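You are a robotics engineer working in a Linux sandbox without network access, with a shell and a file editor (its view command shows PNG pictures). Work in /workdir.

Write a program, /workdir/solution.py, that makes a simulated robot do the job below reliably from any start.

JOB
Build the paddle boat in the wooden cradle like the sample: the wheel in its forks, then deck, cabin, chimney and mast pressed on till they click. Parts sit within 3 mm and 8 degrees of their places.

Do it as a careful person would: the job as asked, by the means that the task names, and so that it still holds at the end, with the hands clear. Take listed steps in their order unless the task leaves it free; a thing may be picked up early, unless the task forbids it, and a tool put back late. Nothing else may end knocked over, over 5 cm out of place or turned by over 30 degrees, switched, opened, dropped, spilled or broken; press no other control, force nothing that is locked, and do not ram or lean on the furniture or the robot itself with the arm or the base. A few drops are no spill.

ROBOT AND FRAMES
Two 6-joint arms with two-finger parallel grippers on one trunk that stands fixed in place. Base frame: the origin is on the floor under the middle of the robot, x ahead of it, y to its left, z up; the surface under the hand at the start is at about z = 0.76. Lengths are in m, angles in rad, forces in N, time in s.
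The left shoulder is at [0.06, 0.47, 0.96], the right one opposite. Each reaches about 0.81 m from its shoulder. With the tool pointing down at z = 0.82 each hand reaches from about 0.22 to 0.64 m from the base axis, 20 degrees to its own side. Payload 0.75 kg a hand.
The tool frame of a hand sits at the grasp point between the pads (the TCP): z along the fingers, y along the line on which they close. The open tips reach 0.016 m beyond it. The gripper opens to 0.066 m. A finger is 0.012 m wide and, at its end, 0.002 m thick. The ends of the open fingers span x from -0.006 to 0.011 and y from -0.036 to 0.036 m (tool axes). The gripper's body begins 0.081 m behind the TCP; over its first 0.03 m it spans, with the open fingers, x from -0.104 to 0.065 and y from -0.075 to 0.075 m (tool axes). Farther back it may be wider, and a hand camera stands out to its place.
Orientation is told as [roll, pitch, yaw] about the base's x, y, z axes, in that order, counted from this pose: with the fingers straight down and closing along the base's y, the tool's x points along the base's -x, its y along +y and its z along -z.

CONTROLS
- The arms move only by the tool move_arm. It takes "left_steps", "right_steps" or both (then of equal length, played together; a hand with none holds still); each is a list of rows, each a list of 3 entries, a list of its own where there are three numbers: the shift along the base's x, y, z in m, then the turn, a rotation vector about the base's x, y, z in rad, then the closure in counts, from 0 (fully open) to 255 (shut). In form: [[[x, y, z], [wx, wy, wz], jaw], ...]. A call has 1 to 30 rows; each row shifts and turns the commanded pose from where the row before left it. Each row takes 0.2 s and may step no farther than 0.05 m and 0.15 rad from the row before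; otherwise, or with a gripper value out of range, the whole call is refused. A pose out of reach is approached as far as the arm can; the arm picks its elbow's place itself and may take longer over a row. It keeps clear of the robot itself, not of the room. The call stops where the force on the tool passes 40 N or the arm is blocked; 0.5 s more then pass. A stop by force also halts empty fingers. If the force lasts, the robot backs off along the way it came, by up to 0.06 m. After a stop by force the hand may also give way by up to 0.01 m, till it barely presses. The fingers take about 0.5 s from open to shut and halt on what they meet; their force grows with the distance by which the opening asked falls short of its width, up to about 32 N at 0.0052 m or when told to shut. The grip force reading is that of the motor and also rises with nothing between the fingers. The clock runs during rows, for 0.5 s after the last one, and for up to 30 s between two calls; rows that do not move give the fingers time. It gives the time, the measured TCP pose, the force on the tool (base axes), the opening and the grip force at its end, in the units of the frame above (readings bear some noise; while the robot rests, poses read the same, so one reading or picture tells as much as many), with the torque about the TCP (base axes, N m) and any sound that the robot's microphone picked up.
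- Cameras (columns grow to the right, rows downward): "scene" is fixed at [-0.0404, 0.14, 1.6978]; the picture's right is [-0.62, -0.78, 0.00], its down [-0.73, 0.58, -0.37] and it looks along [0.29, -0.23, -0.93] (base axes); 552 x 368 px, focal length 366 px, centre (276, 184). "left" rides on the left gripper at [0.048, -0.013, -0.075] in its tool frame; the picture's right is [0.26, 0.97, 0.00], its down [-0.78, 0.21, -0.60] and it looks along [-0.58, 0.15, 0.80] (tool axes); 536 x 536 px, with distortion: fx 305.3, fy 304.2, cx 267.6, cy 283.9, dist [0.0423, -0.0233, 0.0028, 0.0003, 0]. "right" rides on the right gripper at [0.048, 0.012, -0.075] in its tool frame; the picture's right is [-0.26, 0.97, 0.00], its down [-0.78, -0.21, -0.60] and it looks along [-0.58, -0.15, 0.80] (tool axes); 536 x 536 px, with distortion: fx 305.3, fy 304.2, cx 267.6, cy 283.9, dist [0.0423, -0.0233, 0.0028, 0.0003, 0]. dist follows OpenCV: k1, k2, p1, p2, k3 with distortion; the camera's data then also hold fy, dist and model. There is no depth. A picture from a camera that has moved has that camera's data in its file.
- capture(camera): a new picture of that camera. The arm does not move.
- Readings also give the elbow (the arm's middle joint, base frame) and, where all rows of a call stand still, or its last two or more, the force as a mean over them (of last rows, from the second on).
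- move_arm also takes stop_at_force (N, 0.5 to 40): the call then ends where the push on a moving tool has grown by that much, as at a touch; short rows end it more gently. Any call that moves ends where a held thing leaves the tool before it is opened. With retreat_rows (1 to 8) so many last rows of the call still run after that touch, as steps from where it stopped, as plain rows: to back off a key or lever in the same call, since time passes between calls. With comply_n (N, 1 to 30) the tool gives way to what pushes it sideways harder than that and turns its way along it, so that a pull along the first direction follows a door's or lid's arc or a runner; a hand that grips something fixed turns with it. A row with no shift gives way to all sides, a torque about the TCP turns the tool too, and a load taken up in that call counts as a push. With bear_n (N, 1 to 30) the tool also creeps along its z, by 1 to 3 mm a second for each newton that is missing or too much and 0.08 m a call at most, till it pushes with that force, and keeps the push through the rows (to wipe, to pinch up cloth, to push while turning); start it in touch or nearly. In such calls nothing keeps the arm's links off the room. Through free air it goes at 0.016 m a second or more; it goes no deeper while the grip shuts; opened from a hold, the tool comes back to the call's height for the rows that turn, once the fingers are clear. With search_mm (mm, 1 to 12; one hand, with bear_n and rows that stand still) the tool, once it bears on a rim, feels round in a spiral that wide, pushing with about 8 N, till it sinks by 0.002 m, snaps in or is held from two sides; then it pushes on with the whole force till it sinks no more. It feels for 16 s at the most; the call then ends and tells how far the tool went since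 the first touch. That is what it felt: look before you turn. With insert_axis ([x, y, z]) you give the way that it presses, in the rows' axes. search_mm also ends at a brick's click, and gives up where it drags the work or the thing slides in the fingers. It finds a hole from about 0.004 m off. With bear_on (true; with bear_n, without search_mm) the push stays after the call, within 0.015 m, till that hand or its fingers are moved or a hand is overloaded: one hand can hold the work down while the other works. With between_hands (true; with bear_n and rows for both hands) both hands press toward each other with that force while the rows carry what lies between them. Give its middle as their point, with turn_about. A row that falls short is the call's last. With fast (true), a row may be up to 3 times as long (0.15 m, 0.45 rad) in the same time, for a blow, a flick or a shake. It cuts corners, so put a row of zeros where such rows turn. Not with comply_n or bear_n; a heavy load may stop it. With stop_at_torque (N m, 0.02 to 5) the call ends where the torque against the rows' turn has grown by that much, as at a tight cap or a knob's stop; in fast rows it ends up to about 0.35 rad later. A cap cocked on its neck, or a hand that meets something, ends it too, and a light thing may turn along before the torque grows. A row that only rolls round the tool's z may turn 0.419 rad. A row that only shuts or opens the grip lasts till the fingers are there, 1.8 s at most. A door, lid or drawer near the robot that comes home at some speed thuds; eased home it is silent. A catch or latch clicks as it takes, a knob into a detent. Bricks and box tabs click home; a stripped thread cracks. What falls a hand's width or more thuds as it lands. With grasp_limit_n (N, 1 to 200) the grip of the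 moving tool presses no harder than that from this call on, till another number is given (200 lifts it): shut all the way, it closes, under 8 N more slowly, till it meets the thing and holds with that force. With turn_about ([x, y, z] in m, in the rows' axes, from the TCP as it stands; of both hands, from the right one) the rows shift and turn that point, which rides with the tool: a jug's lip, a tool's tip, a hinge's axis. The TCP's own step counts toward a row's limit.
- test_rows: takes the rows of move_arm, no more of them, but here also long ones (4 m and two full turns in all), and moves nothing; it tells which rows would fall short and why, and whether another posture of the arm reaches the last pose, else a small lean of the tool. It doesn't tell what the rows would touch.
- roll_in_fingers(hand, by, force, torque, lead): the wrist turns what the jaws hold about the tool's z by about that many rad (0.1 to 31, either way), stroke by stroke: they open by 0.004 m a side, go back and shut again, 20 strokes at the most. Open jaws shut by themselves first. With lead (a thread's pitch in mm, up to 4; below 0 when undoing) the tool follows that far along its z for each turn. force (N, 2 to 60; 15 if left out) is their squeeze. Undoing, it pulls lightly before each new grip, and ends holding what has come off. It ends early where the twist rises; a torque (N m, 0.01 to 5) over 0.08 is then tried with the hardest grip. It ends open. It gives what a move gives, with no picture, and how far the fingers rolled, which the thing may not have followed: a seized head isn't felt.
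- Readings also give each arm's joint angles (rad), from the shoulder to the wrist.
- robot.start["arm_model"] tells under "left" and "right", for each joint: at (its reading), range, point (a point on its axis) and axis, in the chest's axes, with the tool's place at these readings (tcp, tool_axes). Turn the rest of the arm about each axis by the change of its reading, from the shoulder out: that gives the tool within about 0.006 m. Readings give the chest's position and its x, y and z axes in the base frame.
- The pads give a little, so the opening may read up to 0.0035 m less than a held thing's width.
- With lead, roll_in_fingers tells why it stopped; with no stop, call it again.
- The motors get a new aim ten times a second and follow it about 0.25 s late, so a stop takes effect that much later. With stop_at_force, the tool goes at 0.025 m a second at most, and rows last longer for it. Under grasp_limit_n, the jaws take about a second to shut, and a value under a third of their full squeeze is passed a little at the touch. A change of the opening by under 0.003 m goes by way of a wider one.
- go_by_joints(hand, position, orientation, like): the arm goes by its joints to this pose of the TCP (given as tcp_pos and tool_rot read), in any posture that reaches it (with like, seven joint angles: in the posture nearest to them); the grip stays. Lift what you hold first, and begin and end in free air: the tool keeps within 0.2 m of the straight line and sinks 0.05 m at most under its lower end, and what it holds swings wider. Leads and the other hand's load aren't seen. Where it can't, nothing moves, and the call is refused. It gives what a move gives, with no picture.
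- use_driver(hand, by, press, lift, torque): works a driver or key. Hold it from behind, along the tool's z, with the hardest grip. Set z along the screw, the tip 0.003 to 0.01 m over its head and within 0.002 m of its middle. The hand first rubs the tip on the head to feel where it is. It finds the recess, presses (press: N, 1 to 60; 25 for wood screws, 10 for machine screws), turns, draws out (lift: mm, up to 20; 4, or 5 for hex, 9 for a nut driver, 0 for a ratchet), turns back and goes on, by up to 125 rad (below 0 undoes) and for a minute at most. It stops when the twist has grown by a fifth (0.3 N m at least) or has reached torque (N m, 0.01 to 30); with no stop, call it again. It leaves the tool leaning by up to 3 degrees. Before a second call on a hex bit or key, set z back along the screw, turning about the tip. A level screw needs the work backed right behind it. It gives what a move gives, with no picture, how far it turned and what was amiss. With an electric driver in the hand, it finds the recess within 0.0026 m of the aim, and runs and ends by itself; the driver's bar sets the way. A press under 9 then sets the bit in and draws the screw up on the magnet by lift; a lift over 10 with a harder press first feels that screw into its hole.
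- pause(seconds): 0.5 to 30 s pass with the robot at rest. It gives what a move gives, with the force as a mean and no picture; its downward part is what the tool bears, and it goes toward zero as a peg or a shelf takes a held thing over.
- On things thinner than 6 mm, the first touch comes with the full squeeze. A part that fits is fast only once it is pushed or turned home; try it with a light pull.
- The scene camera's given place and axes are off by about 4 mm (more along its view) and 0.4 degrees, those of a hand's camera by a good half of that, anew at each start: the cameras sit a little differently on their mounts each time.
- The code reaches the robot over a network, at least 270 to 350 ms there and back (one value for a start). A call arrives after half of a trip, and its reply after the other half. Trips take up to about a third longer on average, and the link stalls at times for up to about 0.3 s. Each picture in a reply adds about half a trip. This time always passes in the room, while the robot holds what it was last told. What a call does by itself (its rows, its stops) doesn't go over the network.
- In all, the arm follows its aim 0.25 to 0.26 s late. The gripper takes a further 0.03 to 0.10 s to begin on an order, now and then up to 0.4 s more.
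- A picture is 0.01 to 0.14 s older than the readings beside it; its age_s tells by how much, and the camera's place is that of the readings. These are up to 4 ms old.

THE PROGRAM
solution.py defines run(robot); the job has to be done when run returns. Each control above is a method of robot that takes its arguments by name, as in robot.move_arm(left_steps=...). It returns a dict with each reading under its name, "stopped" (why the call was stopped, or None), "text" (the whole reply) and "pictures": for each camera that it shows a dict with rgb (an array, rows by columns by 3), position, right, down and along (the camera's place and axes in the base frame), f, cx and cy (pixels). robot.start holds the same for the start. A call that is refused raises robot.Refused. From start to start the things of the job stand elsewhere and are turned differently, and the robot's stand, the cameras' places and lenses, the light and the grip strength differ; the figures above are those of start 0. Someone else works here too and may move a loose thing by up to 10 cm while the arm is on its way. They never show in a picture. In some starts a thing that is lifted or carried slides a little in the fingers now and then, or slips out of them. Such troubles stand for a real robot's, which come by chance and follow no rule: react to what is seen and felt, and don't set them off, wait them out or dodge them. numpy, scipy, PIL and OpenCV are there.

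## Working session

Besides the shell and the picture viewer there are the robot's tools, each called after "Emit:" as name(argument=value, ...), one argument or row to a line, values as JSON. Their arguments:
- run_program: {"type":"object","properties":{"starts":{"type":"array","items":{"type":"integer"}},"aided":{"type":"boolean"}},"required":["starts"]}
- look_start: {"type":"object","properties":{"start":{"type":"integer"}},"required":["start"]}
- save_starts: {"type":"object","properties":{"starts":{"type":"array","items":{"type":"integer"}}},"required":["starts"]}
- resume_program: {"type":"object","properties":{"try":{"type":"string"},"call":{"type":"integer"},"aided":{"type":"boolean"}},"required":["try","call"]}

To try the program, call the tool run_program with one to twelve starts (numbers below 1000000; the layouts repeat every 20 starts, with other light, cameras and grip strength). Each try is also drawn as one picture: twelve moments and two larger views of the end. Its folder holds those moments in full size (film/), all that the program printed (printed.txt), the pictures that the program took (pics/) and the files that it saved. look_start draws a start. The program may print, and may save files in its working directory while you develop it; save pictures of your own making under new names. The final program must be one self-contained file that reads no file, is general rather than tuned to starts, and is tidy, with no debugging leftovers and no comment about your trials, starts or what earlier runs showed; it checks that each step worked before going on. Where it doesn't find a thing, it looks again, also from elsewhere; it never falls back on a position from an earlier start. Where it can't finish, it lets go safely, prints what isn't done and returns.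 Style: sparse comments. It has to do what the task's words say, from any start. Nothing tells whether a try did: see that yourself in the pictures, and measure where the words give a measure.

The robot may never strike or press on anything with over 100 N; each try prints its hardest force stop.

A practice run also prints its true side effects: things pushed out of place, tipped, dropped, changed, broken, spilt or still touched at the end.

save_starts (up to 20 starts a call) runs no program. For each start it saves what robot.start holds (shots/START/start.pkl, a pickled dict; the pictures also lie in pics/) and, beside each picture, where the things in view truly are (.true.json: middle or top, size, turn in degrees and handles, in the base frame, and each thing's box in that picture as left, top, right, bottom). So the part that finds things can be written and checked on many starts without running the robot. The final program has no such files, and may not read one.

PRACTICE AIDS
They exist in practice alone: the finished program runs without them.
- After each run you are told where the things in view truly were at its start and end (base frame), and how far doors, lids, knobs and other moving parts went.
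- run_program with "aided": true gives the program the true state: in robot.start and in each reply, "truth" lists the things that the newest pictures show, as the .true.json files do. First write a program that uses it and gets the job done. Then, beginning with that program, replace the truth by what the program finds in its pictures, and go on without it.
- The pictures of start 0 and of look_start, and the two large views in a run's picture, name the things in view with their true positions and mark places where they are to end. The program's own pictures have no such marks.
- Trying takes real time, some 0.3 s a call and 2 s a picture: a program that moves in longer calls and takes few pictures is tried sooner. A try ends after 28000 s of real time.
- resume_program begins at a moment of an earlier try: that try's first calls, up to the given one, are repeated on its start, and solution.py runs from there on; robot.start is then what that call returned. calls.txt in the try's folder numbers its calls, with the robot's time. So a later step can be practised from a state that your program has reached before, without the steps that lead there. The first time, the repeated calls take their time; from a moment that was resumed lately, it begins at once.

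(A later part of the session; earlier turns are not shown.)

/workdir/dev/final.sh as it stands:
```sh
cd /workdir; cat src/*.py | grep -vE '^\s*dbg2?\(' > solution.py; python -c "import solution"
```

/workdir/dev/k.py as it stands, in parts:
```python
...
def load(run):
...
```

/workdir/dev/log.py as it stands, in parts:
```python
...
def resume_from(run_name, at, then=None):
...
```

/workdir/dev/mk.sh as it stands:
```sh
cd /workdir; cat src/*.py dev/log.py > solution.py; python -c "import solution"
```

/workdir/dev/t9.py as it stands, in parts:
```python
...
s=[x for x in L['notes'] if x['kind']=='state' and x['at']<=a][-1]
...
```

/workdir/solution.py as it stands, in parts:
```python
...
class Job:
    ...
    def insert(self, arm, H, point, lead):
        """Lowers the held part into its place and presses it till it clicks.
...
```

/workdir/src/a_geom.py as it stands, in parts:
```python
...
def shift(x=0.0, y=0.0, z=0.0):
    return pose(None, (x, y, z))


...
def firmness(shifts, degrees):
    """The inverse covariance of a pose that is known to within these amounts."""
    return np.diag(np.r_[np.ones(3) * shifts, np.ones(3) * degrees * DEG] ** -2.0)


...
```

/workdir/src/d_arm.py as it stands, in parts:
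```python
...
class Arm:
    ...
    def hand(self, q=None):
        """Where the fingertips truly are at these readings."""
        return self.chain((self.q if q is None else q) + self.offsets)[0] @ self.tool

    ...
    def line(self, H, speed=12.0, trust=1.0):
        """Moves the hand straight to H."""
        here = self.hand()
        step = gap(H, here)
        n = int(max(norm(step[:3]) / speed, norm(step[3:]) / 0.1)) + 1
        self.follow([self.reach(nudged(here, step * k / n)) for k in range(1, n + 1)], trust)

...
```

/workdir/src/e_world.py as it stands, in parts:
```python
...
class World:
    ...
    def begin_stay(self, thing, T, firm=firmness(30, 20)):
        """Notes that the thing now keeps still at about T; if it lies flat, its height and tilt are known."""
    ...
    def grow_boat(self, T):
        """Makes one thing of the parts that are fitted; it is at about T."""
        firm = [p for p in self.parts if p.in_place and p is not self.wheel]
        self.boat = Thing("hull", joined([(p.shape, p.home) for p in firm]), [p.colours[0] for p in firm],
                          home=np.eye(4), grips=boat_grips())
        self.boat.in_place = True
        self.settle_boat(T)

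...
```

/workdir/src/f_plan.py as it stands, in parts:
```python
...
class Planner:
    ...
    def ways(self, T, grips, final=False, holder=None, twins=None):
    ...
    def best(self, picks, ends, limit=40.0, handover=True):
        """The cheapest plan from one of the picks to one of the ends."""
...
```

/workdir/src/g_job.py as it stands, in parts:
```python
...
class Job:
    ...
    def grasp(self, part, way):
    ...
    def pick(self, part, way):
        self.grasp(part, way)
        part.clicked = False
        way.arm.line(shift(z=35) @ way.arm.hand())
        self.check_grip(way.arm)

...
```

```bash
cd /workdir/dev; python - <<'E'
import pickle,sys
sys.path.insert(0,'/workdir')
from solution import *
L=pickle.load(open('/workdir/runs/044_start4156/log.pkl','rb'))
print([(s['kind'],s['at']) for s in L['notes'] if s['kind'] in('step','state') and 130<s['at']<160])
E
cat t9.py; python t9.py 044_start4156 128 152; cd ..; sed -n 1,232p src/b_parts.py
```

```text
[('state', 133), ('state', 136), ('state', 138), ('step', 139), ('state', 140), ('state', 151), ('state', 153), ('state', 156), ('state', 158)]
"""python t9.py RUN a b: hand pose in the boat's/cradle's frame for calls a..b"""
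from st import *
L=load(sys.argv[1]); a,b=int(sys.argv[2]),int(sys.argv[3])
s=[x for x in L['notes'] if x['kind']=='state' and x['at']<=a][-1]
job=restore(L,state=s); W=job.world; B=(W.boat or W.cradle).pose
for i in range(a,b+1):
    n,k,r=L['log'][i-1]
    if n!='move_arm': continue
    side='left' if 'left_steps' in k else 'right'; arm=job.arms[side=='right']; job.link.reading=r
    H=inv(B)@arm.hand()
    print(i,side[0],len(k[side+'_steps']),'tips',np.round(H[:3,3],1),'z',np.round(H[:3,2],2),'y',np.round(H[:3,1],2),'w',round(arm.width,1),'jaw',k[side+'_steps'][-1][2],r[side+'_gripper_force'],r[side+'_force'], np.round(apply(H,arm.grip[:3,3]),1) if arm.held else '')
128 l 6 tips [ 2.4  2.9 50.2] z [ 0.35  0.02 -0.94] y [0.01 1.   0.02] w 53.2 jaw 255 24.4 [-0.6, 1.2, -2.0] [ 3.5  3.  57.4]
129 l 6 tips [ 2.6  3.5 50.7] z [ 0.35  0.02 -0.94] y [0.01 1.   0.03] w 53.2 jaw 255 25.2 [-3.2, 3.8, -1.4] [ 3.7  3.5 57.9]
131 l 7 tips [ 0.4  0.8 30.5] z [ 0.33 -0.   -0.94] y [0.02 1.   0.  ] w 52.9 jaw 255 24.6 [-5.0, 6.4, 11.0] [ 1.7  1.  37.7]
132 l 3 tips [ 0.4  0.7 30.6] z [ 0.33 -0.01 -0.94] y [0.02 1.   0.  ] w 52.9 jaw 255 25.1 [-3.8, 4.4, 2.7] [ 1.7  0.9 37.8]
133 l 3 tips [ 0.2  0.8 30.5] z [ 0.33 -0.   -0.95] y [0.02 1.   0.  ] w 52.9 jaw 255 24.8 [2.6, -1.0, 6.1] [ 1.5  1.  37.7]
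135 l 5 tips [ 1.6  2.2 31.4] z [ 0.33  0.   -0.94] y [0.02 1.   0.01] w 66.0 jaw 0 0.1 [0.5, -0.9, 0.8] [ 2.9  2.3 38.6]
136 l 7 tips [-16.2   2.   82.9] z [ 0.33  0.   -0.94] y [0.02 1.   0.01] w 66.0 jaw 0 0.1 [9.2, -9.3, -3.7] [-14.9   2.1  90.1]
138 l 13 tips [ 36.8 -37.6 116.6] z [-0.32  0.38 -0.87] y [0.76 0.65 0.01] w 66.0 jaw 0 0.0 [-3.9, 9.9, 1.0] [ 41.  -42.2 120.4]
140 l 20 tips [-10.9  -1.   61.9] z [-0.01 -0.   -1.  ] y [-0.86  0.51  0.  ] w 0.0 jaw 255 19.9 [9.7, -10.4, -2.4] [-9.3  2.2 68.2]
142 l 6 tips [-4.2  4.8 62. ] z [ 0.03  0.03 -1.  ] y [-0.86  0.51 -0.01] w 0.0 jaw 255 19.1 [2.0, -2.0, -0.7] [-2.7  7.9 68.5]
143 l 5 tips [-11.1  -0.7  35.9] z [-0.01 -0.01 -1.  ] y [-0.86  0.51  0.01] w 0.0 jaw 255 19.5 [-2.1, 2.8, 5.3] [-9.4  2.6 42.2]
144 l 3 tips [-10.7  -0.5  35.6] z [-0.01 -0.01 -1.  ] y [-0.86  0.51  0.01] w 0.0 jaw 255 19.0 [6.0, -6.2, 3.2] [-9.   2.7 41.9]
145 l 3 tips [-11.   -0.6  34.8] z [-0.01 -0.01 -1.  ] y [-0.86  0.51  0.01] w 0.0 jaw 255 18.9 [5.8, -6.5, 6.0] [-9.3  2.6 41.1]
146 l 3 tips [-11.1  -0.7  34.7] z [-0.01 -0.01 -1.  ] y [-0.86  0.51  0.01] w 0.0 jaw 255 19.0 [4.6, -5.8, 9.0] [-9.4  2.5 41. ]
147 l 3 tips [-11.1  -0.7  34.6] z [-0.01 -0.   -1.  ] y [-0.86  0.51  0.01] w 0.0 jaw 255 19.2 [1.7, -0.8, 13.3] [-9.5  2.5 40.9]
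148 l 3 tips [-11.1  -0.7  34.6] z [-0.01 -0.   -1.  ] y [-0.86  0.51  0.01] w 0.0 jaw 255 19.0 [1.5, -0.2, 15.4] [-9.5  2.5 40.9]
149 l 6 tips [-10.9  -1.3  69.1] z [-0.01 -0.   -1.  ] y [-0.86  0.51  0.01] w 0.0 jaw 255 19.2 [-0.2, 0.4, -7.2] [-9.2  1.9 75.5]
150 l 13 tips [-286.3  -72.7  220. ] z [ 0.01  0.01 -1.  ] y [-0.87  0.49 -0.01] w 65.7 jaw 0 0.0 [8.5, -4.8, 2.1] [-284.8  -69.5  226.4]
151 r 16 tips [161.8  47.4  76.2] z [-0.19  0.17 -0.97] y [-0.67 -0.74 -0.  ] w 66.0 jaw 0 0.0 [-8.3, -10.8, 1.4] 


# ---------------------------------------------------------------- the things

RED, GREEN, YELLOW, BLUE, ORANGE, PURPLE, WOOD, BLACK = range(8)
# hue, its spread below and above, least saturation
HUES = {RED: (0, 22, 10, 0.25), GREEN: (133, 33, 28, 0.22), YELLOW: (47, 7, 19, 0.33), BLUE: (218, 17, 20, 0.24),
        ORANGE: (19, 8, 6, 0.27), PURPLE: (272, 25, 28, 0.2), WOOD: (33, 8, 8, 0.28)}
TABLE = 760.0
PLATE = 10.0
# The boat's frame: x towards the bow, origin in the middle of the hull's bottom.
OUTLINE = np.array([[-40.4, -27], [34.7, -27], [61, -17.8], [79.5, 0], [61, 17.8], [34.7, 27], [-40.4, 27]])
RIM, DECK_TOP, SLOT_X, SLOT_Z = 27.8, 33.7, -63.6, 18.7
CHIMNEY_X, CABIN_X, MAST_X = -25.5, 10.65, 48.8


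def hull_shape():
    inner = inset(OUTLINE, 2.65)
    solids = [loft(at_height(inset(OUTLINE, 3.15), 0), at_height(OUTLINE, 5.3), RED)]
    solids += [prism([OUTLINE[k - 1], OUTLINE[k], inner[k], inner[k - 1]], 5.3, RIM, RED) for k in range(7)]
    for y0, y1 in ((27, 21.25), (-27, -21.25)):
        solids.append(box(-79.5, -40.4, y0, y1, 8.0, SLOT_Z, RED))
        for end, way in ((-79.5, -1), (-40.4, 1)):
            x = SLOT_X + 3.4 * way
            side = [(end, SLOT_Z), (x, SLOT_Z), (x, RIM - 1.6), (x + 1.6 * way, RIM), (end, RIM)]
            solids.append(loft([(x, y0, z) for x, z in side], [(x, y1, z) for x, z in side], RED))
    return Shape(solids, step=2.5)


def deck_shape():
    plug = inset(OUTLINE, 3.0)
    solids = [prism(OUTLINE, -5.3, 0, YELLOW), prism(plug, -10.6, -5.3, YELLOW),
              loft(at_height(inset(OUTLINE, 5.1), -12.7), at_height(plug, -10.6), YELLOW),
              box(-79.5, -40.4, 21.3, 27, -5.3, 0, YELLOW), box(-79.5, -40.4, -27, -21.3, -5.3, 0, YELLOW)]
    socket = at_height(rectangle(CABIN_X - 10.76, CABIN_X + 10.76, -8.66, 8.66), 0)
    holes = [ring_edges(4.6, 0, CHIMNEY_X), ring_edges(3.6, 0, MAST_X), loop_edges(socket)]
    return Shape(solids, [(edges, YELLOW) for edges in holes], step=2.5)


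def wheel_shape():
    solids = [blank(cylinder(16.8, -15.3, 15.3, GREEN))]
    for s in (1, -1):
        solids += [cylinder(19.1, s * 15.3, s * 17.3, GREEN), cylinder(6.4, s * 17.3, s * 19.9, GREEN),
                   cylinder(2.4, s * 19.9, s * 28, GREEN)]
    return Shape(solids, step=1.5)


def cabin_shape():
    plug, windows = rectangle(-10.1, 10.1, -8.2, 8.2), []
    for k, s in itertools.product(range(4), (1, -1)):
        out, half = ((18, 15.8), (15.8, 18))[k % 2]
        a, b, low, high = 0.178 * half, 0.855 * half, 8.3, 20.0
        lines = [[(out, s * (a + 2), z), (out, s * (b - 2), z)] for z in (low, high)]
        lines += [[(out, s * y, low + 2), (out, s * y, high - 2)] for y in (a, b)]
        windows.append((np.array(lines) @ rot_z(k * np.pi / 2).T, BLUE))
    return Shape([rounded(box(-18, 18, -15.8, 15.8, 0, 26.9, BLUE), 0.8),
                  rounded(box(-20, 20, -18, 18, 26.9, 29.5, BLUE), 0.8),
                  prism(plug, -3.8, 0, BLUE),
                  loft(at_height(inset(plug, 1.5), -5.8), at_height(plug, -3.8), BLUE)], windows, 1.5)


def chimney_shape():
    return Shape([cylinder(8.75, 0, 30.3, ORANGE), cylinder(9.3, 30.3, 38.3, BLACK),
                  cylinder(3.4, -5.5, 0, ORANGE)], step=1.2)


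def mast_shape():
    flag = [(0, 36.6), (-26.2, 47.6), (0, 58.6)]
    return Shape([cylinder(3.2, 2.7, 60.4, PURPLE), cylinder(5.5, 0, 2.7, PURPLE), cylinder(2.6, -5.5, 0, PURPLE),
                  loft([(x, -0.8, z) for x, z in flag], [(x, 0.8, z) for x, z in flag], PURPLE)], step=1.2)


def cradle_shape():
    def post(x, y, degrees, half):
        side = [(0, 0), (8.7, 0), (8.7, 14.1), (4.5, 14.1), (0, 9.6)]
        solid = loft([(u, -half, z) for u, z in side], [(u, half, z) for u, z in side], WOOD)
        return solid.moved(pose(rot_z(degrees * DEG), (x, y, 0)))

    solids, marks = [box(-95.3, 99.1, -44.8, 44.8, -PLATE, 0, WOOD)], []
    for s in (1, -1):
        solids += [post(-31.6, s * 27.9, s * 90, 6.8), post(26.3, s * 27.9, s * 90, 6.8),
                   post(-80.5, s * 24, 180, 4.85), post(70.5, s * 9.6, s * 47, 5.8)]
        marks += [(ring_edges(3.2, 0.3, x, s * y, 12), WOOD) for x, y in ((-60.3, 37), (86.8, 35))]
    return Shape(solids, marks, step=2.5)


def rack_shape():
    holes = [(ring_edges(4.5, 0, -25.1), WOOD), (ring_edges(3.6, 0, 25.1), WOOD)]
    return Shape([box(-45.1, 45.1, -17.9, 17.9, -13.6, 0, WOOD)], holes, step=2.5)


def finger_solids(width):
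    """The fingers in the hand's frame, whose origin lies between their tips."""
    solids = []
    for s in (1, -1):
        tip, near, far = s * width / 2, s * (width / 2 + 6), s * (width / 2 + 28.6)
        wedge = loft(at_height(rectangle(-26.8, 17.2, near, far), -61.3),
                     at_height(rectangle(-4.95, 5, tip, tip + s * 1.8), 0), BLACK)
        wedge.edges = wedge.edges[4:]
        knuckle = cylinder(8, 2.8, 23.5, BLACK).moved(pose(rot_x(-s * np.pi / 2), (23, near, -73)))
        solids += [wedge, blank(knuckle), blank(box(-28, 24, near + 2.5 * s, far, -97, -61.3, BLACK))]
    return solids


@functools.cache
def hand_shape(width):
    """The fingers, their rail, the camera, the motor and the wrist."""
    body = [(-28, 22, -76, 76, -128, -97), (20, 63, -28, 28, -115, -84), (-108, -25, -42, 42, -160, -97),
            (-35, 30, -35, 35, -250, -128)]
    return Shape(finger_solids(width) + [box(*sides, BLACK) for sides in body], step=5)


class Grip:
    """A way to hold a part: the hand's pose in the part's frame and the opening to come with."""

    def __init__(self, point, closing, coming, width, opening, fits, cost=0.0):
        y, z = unit(closing), unit(coming)
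        self.pose = pose(np.c_[cross(y, z), y, z], point)
        self.width, self.opening, self.fits, self.cost = width, opening, fits, cost
        self.leeway = 3.5 + 0.05 * width


def grips_about(closing, degrees, point, width, opening, fits, beyond=0.0, cost=0.0):
    """Grips from above the part, tilted about the closing line, with the camera on either side."""
    out = []
    for a in degrees:
        coming = rot(unit(closing) * a * DEG) @ -UP
        tips = np.array(point, float) + beyond * coming
        out += [Grip(tips, s * np.array(closing), coming, width, opening, fits, cost) for s in (1, -1)]
    return out


X, Y = np.eye(3)[:2]
TILTS = (0, 10, -10, 20, -20, 30, -30, 40, -40)
UNDER = (180, 160, -160, 140, -140)
ASIDE = (90, -90, 70, -70, 110, -110)


def hull_grips():
    out = grips_about(Y, TILTS, (-3, 0, 15), 53.1, 66, True)
    for x in (-25, 20):
        out += grips_about(Y, UNDER, (x, 0, 13), 53.1, 66, False)
        out += grips_about(Y, (0, 20, -20), (x, 0, 15), 53.1, 66, False)
        out += [Grip((x, s * 17, 13.8), k * UP, -s * Y, 27, 46, False, 1) for s in (1, -1) for k in (1, -1)]
    return out


def boat_grips():
    return [g for x in (0, -20, 20) for g in grips_about(Y, TILTS[:7], (x, 0, 17), 53.1, 66, True, cost=abs(x) / 30)]


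def deck_grips():
    out = []
    for x in (0, -25, 22):
        out += grips_about(Y, TILTS, (x, 0, -4.3), 53.1, 66, True, cost=abs(x) / 50)
        out += grips_about(Y, UNDER, (x, 0, -1.8), 53.1, 66, False)
    return out


def wheel_grips():
    return [Grip((-13, 0, 0), UP, X, 33.8, 50, True)] + grips_about(Y, (0, 25), (0, 0, 10), 37, 58, False)


def cabin_grips():
    out = []
    for closing, width, cost in ((Y, 31.6, 0), (X, 36, 0.2)):
        out += grips_about(closing, TILTS, (0, 0, 9), width, width + 22, True, cost=cost)
        out += grips_about(closing, ASIDE + UNDER + (55, -55), (0, 0, 11), width - 0.5, width + 22, False)
    return out


def chimney_grips():
    return (grips_about(Y, (0, 10, 20, 30, 40), (0, 0, 21), 17.4, 40, True)
            + grips_about(Y, (90, 70, 110), (0, 0, 10), 17.4, 36, False, beyond=4)
            + grips_about(Y, (180, 160), (0, 0, 12), 17.4, 40, False))


def mast_grips():
    out = grips_about(Y, TILTS[:7], (0, 0, 48), 6, 26, True)
    for a in range(0, 180, 6):
        for z, cost in ((21, 0), (14.5, 0.4), (27, 0.3), (31, 0.7)):
            out += grips_about(rot_z(a * DEG) @ X, ASIDE[:4], (0, 0, z), 6, 22, False, beyond=2.6, cost=cost)
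    return out


class Thing:
    """Something on the table. downs are the directions in its own frame in which it can lie."""

    def __init__(self, name, shape, colours, downs=(-UP,), home=None, grips=(), spins=1, ends=1):
        self.name, self.shape, self.colours = name, shape, colours
        self.rests = [turn_onto(unit(d), -UP) for d in downs]
        self.home, self.grips = home, grips
        self.twins = [pose(rot_x(np.pi * e) @ rot_z(2 * np.pi * k / spins)) for e in range(ends) for k in range(spins)]
        self.round = spins > 2
        self.pose = None
        self.stay = None
        self.in_place = self.clicked = False
        self.missed = []

    def middle(self, T=None):
        return apply(self.pose if T is None else T, self.shape.middle)

    def doubt(self, held):
        """The cost of having the hand at this pose in the thing's frame, where it has missed before."""
        return 2 * sum(norm(S[:3, 3] - held[:3, 3]) < 5 and abs(S[:3, 1] @ held[:3, 1]) > 0.9 for S in self.missed)

    def resting(self, R, x, y, level):
        """The pose with this turn in which its middle is over x, y and it stands on the level."""
        middle = R @ self.shape.middle
        return pose(R, (x - middle[0], y - middle[1], level - (self.shape.corners @ R[2]).min()))


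def make_parts():
    """The parts in the order in which they are fitted."""
    on_deck = [shift(x, 0, DECK_TOP + z) for x, z in ((0, 0), (CABIN_X, 0.4), (CHIMNEY_X, 0), (MAST_X, 0))]
    cabin_downs = (-UP, UP, (1, 0, -0.08), (0, 1, -0.08), (0.58, 0, -0.81), (0, 0.6, -0.8))
    mast_downs = [(-np.sin(a * DEG), np.cos(a * DEG), 0.04) for a in (6, 174, -40, -90, -140, 35, 145)]
    mast_downs.append((-0.917, 0, -0.4))
    return [
        Thing("hull", hull_shape(), [RED], (-UP, UP, Y, -Y), np.eye(4), hull_grips()),
        Thing("wheel", wheel_shape(), [GREEN], (X, (0.54, 0, -0.84)),
              pose(rot_x(np.pi / 2), (SLOT_X, 0, SLOT_Z + 2.4)), wheel_grips(), 36, 2),
        Thing("deck", deck_shape(), [YELLOW], (-UP, UP), on_deck[0], deck_grips()),
        Thing("cabin", cabin_shape(), [BLUE], cabin_downs, on_deck[1], cabin_grips(), 2),
        Thing("chimney", chimney_shape(), [ORANGE, BLACK], (-UP, (1, 0, -0.016), UP), on_deck[2],
              chimney_grips(), 24),
        Thing("mast", mast_shape(), [PURPLE], mast_downs, on_deck[3], mast_grips())]


def sample_shape(parts):
    stand = Shape([box(-70.7, 70.7, -27.6, 27.6, -20.5, 0, WOOD)])
    return joined([(p.shape, p.home) for p in parts] + [(stand, np.eye(4))], 2.5)
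```

```bash
cd /workdir; cat > solution.py <<'E'
def run(robot):
    r = robot.capture(camera="scene")
    for t in r.get("truth", []):
        if any(k in str(t.get("name", t)) for k in ("hull", "deck", "wheel")):
            print(t)
E
```

```text
(no output)
```

Emit:
resume_program(
  try="044_start4156",
  call=150,
  aided=true,
)

```text
start 4156: the program ran to its end; ended at 353 s after 1 calls; force stops 0; side effects: none; picture: runs/046_start4156/film.png
truly, at the start (base frame, m): red hull middle [0.387, 0.371, 0.774], turned 32.0 degrees; green paddle wheel middle [0.418, 0.249, 0.779], turned -86.0 degrees; yellow deck middle [0.302, -0.086, 0.766], turned -95.0 degrees; blue cabin middle [0.425, -0.044, 0.778], turned -145.0 degrees; orange chimney middle [0.447, 0.139, 0.782], turned -109.0 degrees; purple mast middle [0.441, -0.187, 0.764], turned 174.0 degrees; kitchen scale tare button middle [0.519, -0.155, 0.779], slid to -0.0 (shut 0.0, open 0.002); glued sample boat middle [0.502, 0.176, 0.817], turned -90.0 degrees; kitchen scale middle [0.605, -0.1, 0.769], turned -90.0 degrees; marker pen middle [0.555, 0.2, 0.769], turned -78.0 degrees; sealer timer middle [0.727, -0.017, 0.79], turned to -51.4 degrees (shut -120.0, open 120.0)
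truly, at the end (base frame, m): red hull middle [0.374, 0.114, 0.784], turned -90.0 degrees; green paddle wheel middle [0.374, 0.178, 0.791], turned -90.0 degrees; yellow deck middle [0.374, 0.114, 0.798], turned -90.0 degrees; blue cabin middle [0.425, -0.044, 0.778], turned -145.0 degrees; orange chimney middle [0.447, 0.139, 0.782], turned -109.0 degrees; purple mast middle [0.441, -0.187, 0.764], turned 174.0 degrees; glued sample boat middle [0.502, 0.176, 0.817], turned -90.0 degrees; kitchen scale tare button middle [0.519, -0.155, 0.779], slid to -0.0 (shut 0.0, open 0.002); marker pen middle [0.555, 0.2, 0.769], turned -78.0 degrees
truly, parts that move: kitchen scale tare button slides from 0 (shut) to 2 (open) mm: -0 at the start, -0 to -0 on the way, -0 at the end; sealer timer turns from -120 (shut) to 120 (open) degrees: -51.4 at the start, -51.4 to -51.4 on the way, -51.4 at the end; top stock drawer slides from 0 (shut) to 475 (open) mm: 0 at the start, 0 to 0 on the way, 0 at the end; second stock drawer slides from 0 (shut) to 475 (open) mm: 0 at the start, 0 to 0 on the way, 0 at the end; tool cupboard door turns from 0 (shut) to 108 (open) degrees: 0 at the start, 0 to 0 on the way, 0 at the end
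{'name': 'red hull', 'centre': [0.374, 0.114, 0.784], 'size': [0.159, 0.054, 0.028], 'yaw': -90.0, 'tilt': 0, 'foot_top_z': [0.77, 0.798]}
{'name': 'green paddle wheel', 'centre': [0.374, 0.178, 0.791], 'size': [0.038, 0.037, 0.056], 'yaw': -90.0, 'tilt': 90, 'foot_top_z': [0.773, 0.81]}
{'name': 'yellow deck', 'centre': [0.374, 0.114, 0.798], 'size': [0.159, 0.054, 0.013], 'yaw': -90.0, 'tilt': 0, 'foot_top_z': [0.791, 0.804]}
```

```bash
cd /workdir; sh dev/mk.sh; cat >> solution.py <<'E'

def _lift(job):
    world = job.world; part = world.deck
    planner, T = Planner(world, part), part.pose
    plan = planner.best(planner.ways(T, part.grips), planner.fittings, handover=False)
    part.in_place = False
    world.grow_boat(world.boat.pose)
    world.begin_stay(part, T, firmness(0.5, (0.5, 0.5, 5)))
    arm = plan.pick.arm
    plan.pick.hand = shift(z=1.5) @ plan.pick.hand
    job.grasp(part, plan.pick)
    arm.line(shift(z=35) @ arm.hand(), 6)
    print('snaps', job.link.snaps, 'pops', job.link.pops)
resume_from('044_start4156', 151, _lift)
E
```

```text
(no output)
```

Emit:
resume_program(
  try="044_start4156",
  call=151,
)

```text
start 4156: the program ran to its end; ended at 384 s after 13 calls; force stops 0; side effects: boat deck is still touched; picture: runs/047_start4156/film.png
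truly, at the start (base frame, m): red hull middle [0.387, 0.371, 0.774], turned 32.0 degrees; green paddle wheel middle [0.418, 0.249, 0.779], turned -86.0 degrees; yellow deck middle [0.302, -0.086, 0.766], turned -95.0 degrees; blue cabin middle [0.425, -0.044, 0.778], turned -145.0 degrees; orange chimney middle [0.447, 0.139, 0.782], turned -109.0 degrees; purple mast middle [0.441, -0.187, 0.764], turned 174.0 degrees; kitchen scale tare button middle [0.519, -0.155, 0.779], slid to -0.0 (shut 0.0, open 0.002); glued sample boat middle [0.502, 0.176, 0.817], turned -90.0 degrees; kitchen scale middle [0.605, -0.1, 0.769], turned -90.0 degrees; marker pen middle [0.555, 0.2, 0.769], turned -78.0 degrees; sealer timer middle [0.727, -0.017, 0.79], turned to -51.4 degrees (shut -120.0, open 120.0)
truly, at the end (base frame, m): red hull middle [0.376, 0.114, 0.816], turned -90.0 degrees; green paddle wheel middle [0.376, 0.178, 0.823], turned -90.0 degrees; yellow deck middle [0.376, 0.114, 0.83], turned -90.0 degrees; blue cabin middle [0.425, -0.044, 0.778], turned -145.0 degrees; orange chimney middle [0.447, 0.139, 0.782], turned -109.0 degrees; purple mast middle [0.441, -0.187, 0.764], turned 174.0 degrees; glued sample boat middle [0.502, 0.176, 0.817], turned -90.0 degrees; marker pen middle [0.555, 0.2, 0.769], turned -78.0 degrees; kitchen scale tare button middle [0.519, -0.155, 0.779], slid to -0.0 (shut 0.0, open 0.002); kitchen scale middle [0.605, -0.1, 0.769], turned -90.0 degrees; olive towel middle [0.695, 0.299, 0.781]; sealer timer middle [0.727, -0.017, 0.79], turned to -51.4 degrees (shut -120.0, open 120.0)
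truly, parts that move: kitchen scale tare button slides from 0 (shut) to 2 (open) mm: -0 at the start, -0 to -0 on the way, -0 at the end; sealer timer turns from -120 (shut) to 120 (open) degrees: -51.4 at the start, -51.4 to -51.4 on the way, -51.4 at the end; tool cupboard door turns from 0 (shut) to 108 (open) degrees: 0 at the start, 0 to 0 on the way, 0 at the end
snaps 0 pops 0
calls 13 pictures 2 real 14 cpu 1
```

```bash
cd /workdir; sh dev/mk.sh; cd dev; python t9.py 044_start4203 63 92; python st.py 044_start4203 "[23,24,25,28,29,30]" 420 3
```

```text
63 r 18 tips [65.  40.4 51.7] z [-0.33  0.06 -0.94] y [-0.17 -0.99 -0.01] w 23.1 jaw 166 0.1 [10.9, 11.4, -3.1] 
65 r 4 tips [55.7 42.5 29. ] z [-0.33  0.06 -0.94] y [-0.17 -0.99 -0.  ] w 23.1 jaw 166 0.1 [-9.2, -10.2, 2.4] 
67 r 3 tips [44.3 44.1 11.2] z [-0.33  0.07 -0.94] y [-0.17 -0.99 -0.01] w 23.1 jaw 166 0.0 [-9.8, -11.0, 3.0] 
68 r 6 tips [44.5 45.  11.6] z [-0.33  0.07 -0.94] y [-0.16 -0.99 -0.02] w 23.1 jaw 166 0.0 [-6.5, -7.3, -1.1] 
69 r 6 tips [42.1 46.6 12.7] z [-0.33  0.07 -0.94] y [-0.17 -0.99 -0.02] w 23.1 jaw 166 0.0 [-6.9, -7.3, -1.2] 
70 r 6 tips [43.2 44.7  2.1] z [-0.32  0.06 -0.94] y [-0.17 -0.99 -0.01] w 23.4 jaw 166 0.1 [-11.6, -11.8, 2.6] 
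71 r 5 tips [41.8 45.4  4.3] z [-0.33  0.07 -0.94] y [-0.17 -0.99 -0.01] w 19.6 jaw 255 4.4 [-4.9, -2.8, -1.9] 
72 r 5 tips [42.7 46.7  4.3] z [-0.33  0.07 -0.94] y [-0.17 -0.99 -0.01] w 34.1 jaw 125 0.0 [2.4, 1.1, 0.5] 
73 r 6 tips [51.8 48.1 54.8] z [-0.35  0.08 -0.93] y [-0.17 -0.99 -0.02] w 34.1 jaw 125 0.1 [10.8, 12.0, -4.5] 
74 r 2 tips [65.3 39.1 53.5] z [-0.33  0.06 -0.94] y [-0.16 -0.99 -0.  ] w 22.9 jaw 166 0.1 [9.7, 8.9, -2.8] 
76 r 7 tips [38.1 51.9 68.4] z [-0.2   0.17 -0.96] y [-0.63 -0.78 -0.01] w 65.6 jaw 0 0.2 [-10.7, -14.4, -0.5] 
78 r 12 tips [50.2 69.3 64.2] z [-0.47 -0.17 -0.87] y [ 0.35 -0.93 -0.01] w 65.6 jaw 0 0.0 [-11.9, -8.8, 0.6] 
80 r 7 tips [66.8 42.7 49.9] z [-0.34  0.05 -0.94] y [-0.16 -0.99  0.  ] w 24.2 jaw 162 0.1 [11.7, 10.5, -3.2] 
82 r 4 tips [58.9 47.  28.3] z [-0.33  0.06 -0.94] y [-0.17 -0.99 -0.01] w 24.2 jaw 162 0.0 [-10.1, -10.7, 2.4] 
84 r 3 tips [50.3 49.1 10.8] z [-0.34  0.06 -0.94] y [-0.17 -0.99 -0.01] w 24.2 jaw 162 0.1 [-9.8, -11.6, 3.2] 
85 r 4 tips [45.4 50.6 12.6] z [-0.36  0.07 -0.93] y [-0.16 -0.99 -0.01] w 24.2 jaw 162 0.1 [0.4, 0.2, -0.7] 
86 r 6 tips [47.3 48.6  2.2] z [-0.35  0.06 -0.94] y [-0.16 -0.99 -0.  ] w 24.2 jaw 162 0.1 [-9.3, -10.3, 3.7] 
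87 r 6 tips [47.6 48.1  2.1] z [-0.35  0.06 -0.94] y [-0.16 -0.99 -0.  ] w 23.9 jaw 162 0.5 [-6.4, -9.2, 5.7] 
88 r 6 tips [47.4 48.6  2.2] z [-0.35  0.06 -0.94] y [-0.16 -0.99 -0.  ] w 23.9 jaw 162 0.4 [-8.3, -8.6, 5.7] 
89 r 6 tips [46.5 48.7  2.1] z [-0.35  0.06 -0.94] y [-0.16 -0.99 -0.01] w 24.1 jaw 162 0.1 [-1.7, -2.8, 6.0] 
90 r 5 tips [45.  49.8  4.8] z [-0.35  0.07 -0.93] y [-0.16 -0.99 -0.01] w 7.2 jaw 255 33.2 [1.1, -0.2, 5.1] 
91 r 4 tips [45.3 48.7 35.1] z [-0.35  0.06 -0.94] y [-0.16 -0.99 -0.01] w 5.2 jaw 255 32.8 [3.6, 3.1, -5.1] 
```

View /workdir/pics/z.png

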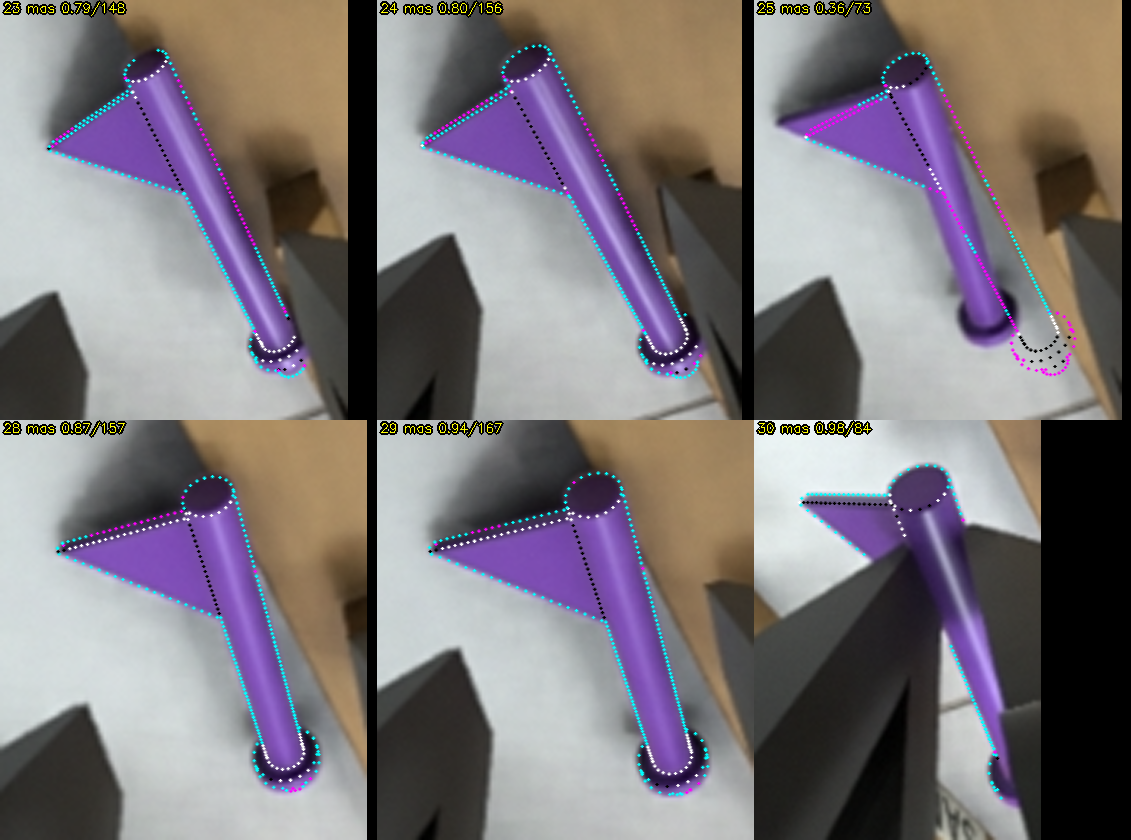

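```bash
cd /workdir; sh dev/final.sh; grep -c dbg solution.py; awk 'length>120' solution.py | wc -l; wc -l solution.py; grep -n "open(\|pickle\|truth\|TODO" solution.py; sed -n 1,320p solution.py
```

```text
0
0
2595 solution.py
"""Builds the paddle boat in its cradle. Lengths are in mm, poses are 4 x 4 matrices."""
import copy
import functools
import itertools

import cv2
import numpy as np
from scipy.spatial import ConvexHull
from scipy.spatial.transform import Rotation

cv2.setNumThreads(1)
ORIGIN, UP = np.zeros(3), np.array([0.0, 0.0, 1.0])
DEG = np.pi / 180


# ---------------------------------------------------------------- poses

def rot(v):
    return cv2.Rodrigues(np.asarray(v, float))[0]


def rotvec(R):
    return Rotation.from_matrix(R[:3, :3]).as_rotvec()


def rot_x(a):
    return rot([a, 0, 0])


def rot_y(a):
    return rot([0, a, 0])


def rot_z(a):
    return rot([0, 0, a])


def pose(R=None, p=(0, 0, 0)):
    T = np.eye(4)
    if R is not None:
        T[:3, :3] = R
    T[:3, 3] = p
    return T


def shift(x=0.0, y=0.0, z=0.0):
    return pose(None, (x, y, z))


def inv(T):
    return pose(T[:3, :3].T, -T[:3, :3].T @ T[:3, 3])


def apply(T, P):
    return np.asarray(P, float) @ T[:3, :3].T + T[:3, 3]


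def unit(v):
    v = np.asarray(v, float)
    return v / np.maximum(np.linalg.norm(v, axis=-1, keepdims=True), 1e-12)


def norm(v):
    return float(np.linalg.norm(v))


def wrap(a):
    return (a + np.pi) % (2 * np.pi) - np.pi


def heading(T):
    return float(np.arctan2(T[1, 0], T[0, 0]))


def angle_between(a, b):
    return float(np.arccos(np.clip(unit(a) @ unit(b), -1, 1)))


def cross(a, b):
    return np.array([a[1] * b[2] - a[2] * b[1], a[2] * b[0] - a[0] * b[2], a[0] * b[1] - a[1] * b[0]])


def turn_about(axis, a, b):
    """The angle about the axis from a to b."""
    return float(np.arctan2(axis @ cross(a, b), a @ b - (a @ axis) * (b @ axis)))


def turn_onto(a, b):
    """The least rotation that takes direction a to direction b."""
    axis = np.cross(a, b)
    if norm(axis) < 1e-9:
        axis = np.cross(a, [0.3, 0.5, 0.8])
    return rot(unit(axis) * angle_between(a, b))


def nudged(T, d):
    """T shifted by d[:3] and turned about its own origin by d[3:], in the outer frame's axes."""
    return pose(rot(d[3:6]) @ T[:3, :3], T[:3, 3] + d[:3])


def gap(A, B):
    """The nudge that takes B to A."""
    return np.r_[A[:3, 3] - B[:3, 3], rotvec(A[:3, :3] @ B[:3, :3].T)]


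def both_ways(T):
    """Takes nudges from the axes of T to the outer ones."""
    return np.kron(np.eye(2), T[:3, :3])


def lever(r):
    """Takes a nudge about one point to the nudge about a point r from it."""
    out = np.eye(6)
    out[:3, 3:] = np.cross(r, np.eye(3))
    return out


def firmness(shifts, degrees):
    """The inverse covariance of a pose that is known to within these amounts."""
    return np.diag(np.r_[np.ones(3) * shifts, np.ones(3) * degrees * DEG] ** -2.0)


# ---------------------------------------------------------------- shapes

class Solid:
    """A convex piece of a part, with its sharp edges."""

    def __init__(self, corners, colour, edges=None):
        self.corners = np.asarray(corners, float)
        self.colour = colour
        self.cone, self.bevel = None, 0.0
        eq = ConvexHull(self.corners).equations
        self.planes = eq[np.unique(np.round(eq, 4) + 0.0, axis=0, return_index=True)[1]]
        self.edges = np.zeros((0, 2, 3)) if edges is None else np.asarray(edges, float)

    def moved(self, T):
        out = rounded(Solid(apply(T, self.corners), self.colour, apply(T, self.edges)), self.bevel)
        if self.cone:
            out.cone = (T @ self.cone[0],) + self.cone[1:]
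        return out

    def bulges(self, points):
        """For points on the edges: the way to each from the axis of its rounding."""
        depth, normals = points @ self.planes[:, :3].T + self.planes[:, 3], self.planes[:, :3]
        a = normals[depth.argmax(1)]
        b = normals[np.where(a @ normals.T < 0.9, depth, -1e6).argmax(1)]
        return self.bevel * (a + b) / np.maximum(1 + (a * b).sum(1), 0.3)[:, None]


def rounded(solid, radius):
    solid.bevel = radius
    return solid


def loop_edges(ring):
    return np.stack([ring, np.roll(ring, -1, 0)], 1)


def loft(lower, upper, colour):
    lower, upper = np.asarray(lower, float), np.asarray(upper, float)
    edges = np.concatenate([loop_edges(lower), loop_edges(upper), np.stack([lower, upper], 1)])
    return Solid(np.r_[lower, upper], colour, edges)


def at_height(outline, z):
    return np.c_[np.asarray(outline, float), np.full(len(outline), float(z))]


def prism(outline, z0, z1, colour):
    return loft(at_height(outline, z0), at_height(outline, z1), colour)


def rectangle(x0, x1, y0, y1):
    return np.array([[x0, y0], [x1, y0], [x1, y1], [x0, y1]], float)


def inset(outline, d):
    along = unit(np.roll(outline, -1, 0) - outline)
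    after = np.c_[-along[:, 1], along[:, 0]]
    before = np.roll(after, 1, 0)
    return outline + d * (after + before) / (1 + (after * before).sum(1))[:, None]


def box(x0, x1, y0, y1, z0, z1, colour):
    return prism(rectangle(x0, x1, y0, y1), z0, z1, colour)


def circle(r, x=0.0, y=0.0, n=24):
    a = np.arange(n) * 2 * np.pi / n
    return np.c_[x + r * np.cos(a), y + r * np.sin(a)]


def ring_edges(r, z, x=0.0, y=0.0, n=24):
    return loop_edges(at_height(circle(r / np.cos(np.pi / n), x, y, n), z))


def cylinder(r, z0, z1, colour, r1=None):
    r1 = r if r1 is None else r1
    n = 32 if r > 12 else 20
    corners = np.r_[at_height(circle(r, n=16), z0), at_height(circle(r1, n=16), z1)]
    out = Solid(corners, colour, np.r_[ring_edges(r, z0, n=n), ring_edges(r1, z1, n=n)])
    out.cone = (np.eye(4), r, z0, r1, z1)
    return out


def blank(solid):
    """The solid without edges: it hides what is behind it, but is not sought in pictures."""
    return Solid(solid.corners, solid.colour)


class Shape:
    """A union of convex solids with marks (flat edges on its faces), sampled along its edges."""

    def __init__(self, solids, marks=(), step=2.0):
        self.solids, self.marks, self.step = list(solids), list(marks), step
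        most = max(len(s.planes) for s in self.solids)
        self.planes = np.array([np.r_[s.planes, np.repeat(s.planes[:1], most - len(s.planes), 0)]
                                for s in self.solids], np.float32)
        self.corners = np.concatenate([s.corners for s in self.solids])
        self.low, self.high = self.corners.min(0), self.corners.max(0)
        self.middle = (self.low + self.high) / 2
        self.radius = float(np.linalg.norm(self.corners - self.middle, axis=1).max())
        groups = [(s.edges, s.colour) for s in self.solids] + self.marks
        edges = np.concatenate([e for e, _ in groups])
        length = np.linalg.norm(edges[:, 1] - edges[:, 0], axis=1)
        counts = np.maximum(1, np.round(length / step)).astype(int)
        index = np.repeat(np.arange(len(edges)), counts)
        share = np.concatenate([(np.arange(c) + 0.5) / c for c in counts])[:, None]
        points = edges[index, 0] * (1 - share) + edges[index, 1] * share
        along = unit(edges[index, 1] - edges[index, 0])
        colour = np.concatenate([[c] * len(e) for e, c in groups])[index]
        owner = np.repeat(np.arange(len(groups)), [len(e) for e, _ in groups])[index]
        filled = self.filled(points, along)
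        keep = (owner >= len(self.solids)) | (filled < 0.47) | ((filled > 0.6) & (filled < 0.9))
        bulge, bevel = np.zeros_like(points), np.zeros(len(points))
        for k, s in enumerate(self.solids):
            own = (owner == k) & (filled < 0.47)
            bulge[own], bevel[own] = s.bulges(points[own]), s.bevel
        self.points, self.along, self.colour, self.bulge, self.bevel = (
            a[keep] for a in (points, along, colour, bulge, bevel))
        self.cones = [s for s in self.solids if s.cone]
        self.cone_counts = [max(1, int(abs(s.cone[4] - s.cone[2]) / step * 1.3)) for s in self.cones]
        spots = np.concatenate([self.corners] + [self.samples(eye)[0] for eye in 1000 * np.eye(3)])
        self.spots = spots[np.unique(np.round(spots / 4), axis=0, return_index=True)[1]]

    def depth(self, P):
        """About how far each point lies outside the shape; below zero within it."""
        P = np.asarray(P, np.float32)
        return ((self.planes[..., :3] @ P.T) + self.planes[..., 3:]).max(1).min(0)

    def filled(self, points, along):
        """The share of a small ring round each edge point that lies within the shape."""
        a = unit(np.cross(along, [0.31, 0.53, 0.79]))
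        b = np.cross(along, a)
        turns = (np.arange(24) + 0.37) * np.pi / 12
        return np.mean([self.depth(points + 0.6 * (np.cos(t) * a + np.sin(t) * b)) < 0.02 for t in turns], 0)

    def samples(self, eye):
        """Points on the edges and on the round pieces' outlines as seen from eye."""
        points, along, colour = [self.points], [self.along], [self.colour]
        for s, n in zip(self.cones, self.cone_counts):
            T, r0, z0, r1, z1 = s.cone
            e = apply(inv(T), eye)
            share = (np.arange(n) + 0.5) / n
            reach = (r0 + (r1 - r0) * (e[2] - z0) / (z1 - z0)) / max(np.hypot(e[0], e[1]), 1e-6)
            for side in (-1, 1):
                a = np.arctan2(e[1], e[0]) + side * np.arccos(np.clip(reach, -1, 1))
                d = np.array([np.cos(a), np.sin(a), 0])
                p0, p1 = apply(T, d * r0 + UP * z0), apply(T, d * r1 + UP * z1)
                points.append(p0 + share[:, None] * (p1 - p0))
                along.append(np.tile(unit(p1 - p0), (n, 1)))
                colour.append(np.full(n, s.colour))
        return np.concatenate(points), np.concatenate(along), np.concatenate(colour)

    def rounding(self, eye, count):
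        """How the rounding of the edges shifts the samples' outline as seen from eye."""
        across = unit(np.cross(self.along, self.points - eye))
        out = (self.bulge * across).sum(1)
        shifts = -across * (np.sign(out) * np.maximum(np.abs(out) - self.bevel, 0))[:, None]
        return np.r_[shifts, np.zeros((count - len(shifts), 3))]

    def first_hit(self, eye, targets, shrink=0.0):
        """For rays from eye: the share of the way to each target at which the shape is met, and its solid."""
        d = (targets - eye).astype(np.float32)
        start = (self.planes[..., :3] @ eye.astype(np.float32) + self.planes[..., 3] + shrink)[..., None]
        rate = self.planes[..., :3] @ d.T
        rate[np.abs(rate) < 1e-6] = 1e-6
        t = -start / rate
        enter = np.where(rate < 0, t, 0).max(1)
        leave = np.where(rate > 0, t, 1e6).min(1)
        enter[enter >= leave] = np.inf
        return enter.min(0), enter.argmin(0)

    def moved(self, T):
        return [s.moved(T) for s in self.solids], [(apply(T, e), c) for e, c in self.marks]


def distance(a, A, b, B):
    """About how far apart two shapes are at these poses; zero where they overlap, and rough from 30 on."""
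    rough = norm(apply(A, a.middle) - apply(B, b.middle)) - a.radius - b.radius
    if rough > 30:
        return rough
    least, T = 30.0, inv(B) @ A
    for first, second, T in ((a, b, T), (b, a, inv(T))):
        P = apply(T, first.spots)
        P = P[((P > second.low - least) & (P < second.high + least)).all(1)]
        if len(P):
            least = min(least, max(float(second.depth(P).min()), 0.0))
    return least


def joined(items, step=2.0):
    """One shape of several, each given with its pose."""
    solids, marks = [], []
    for shape, T in items:
        s, m = shape.moved(T)
        solids += s
        marks += m
    return Shape(solids, marks, step)
```

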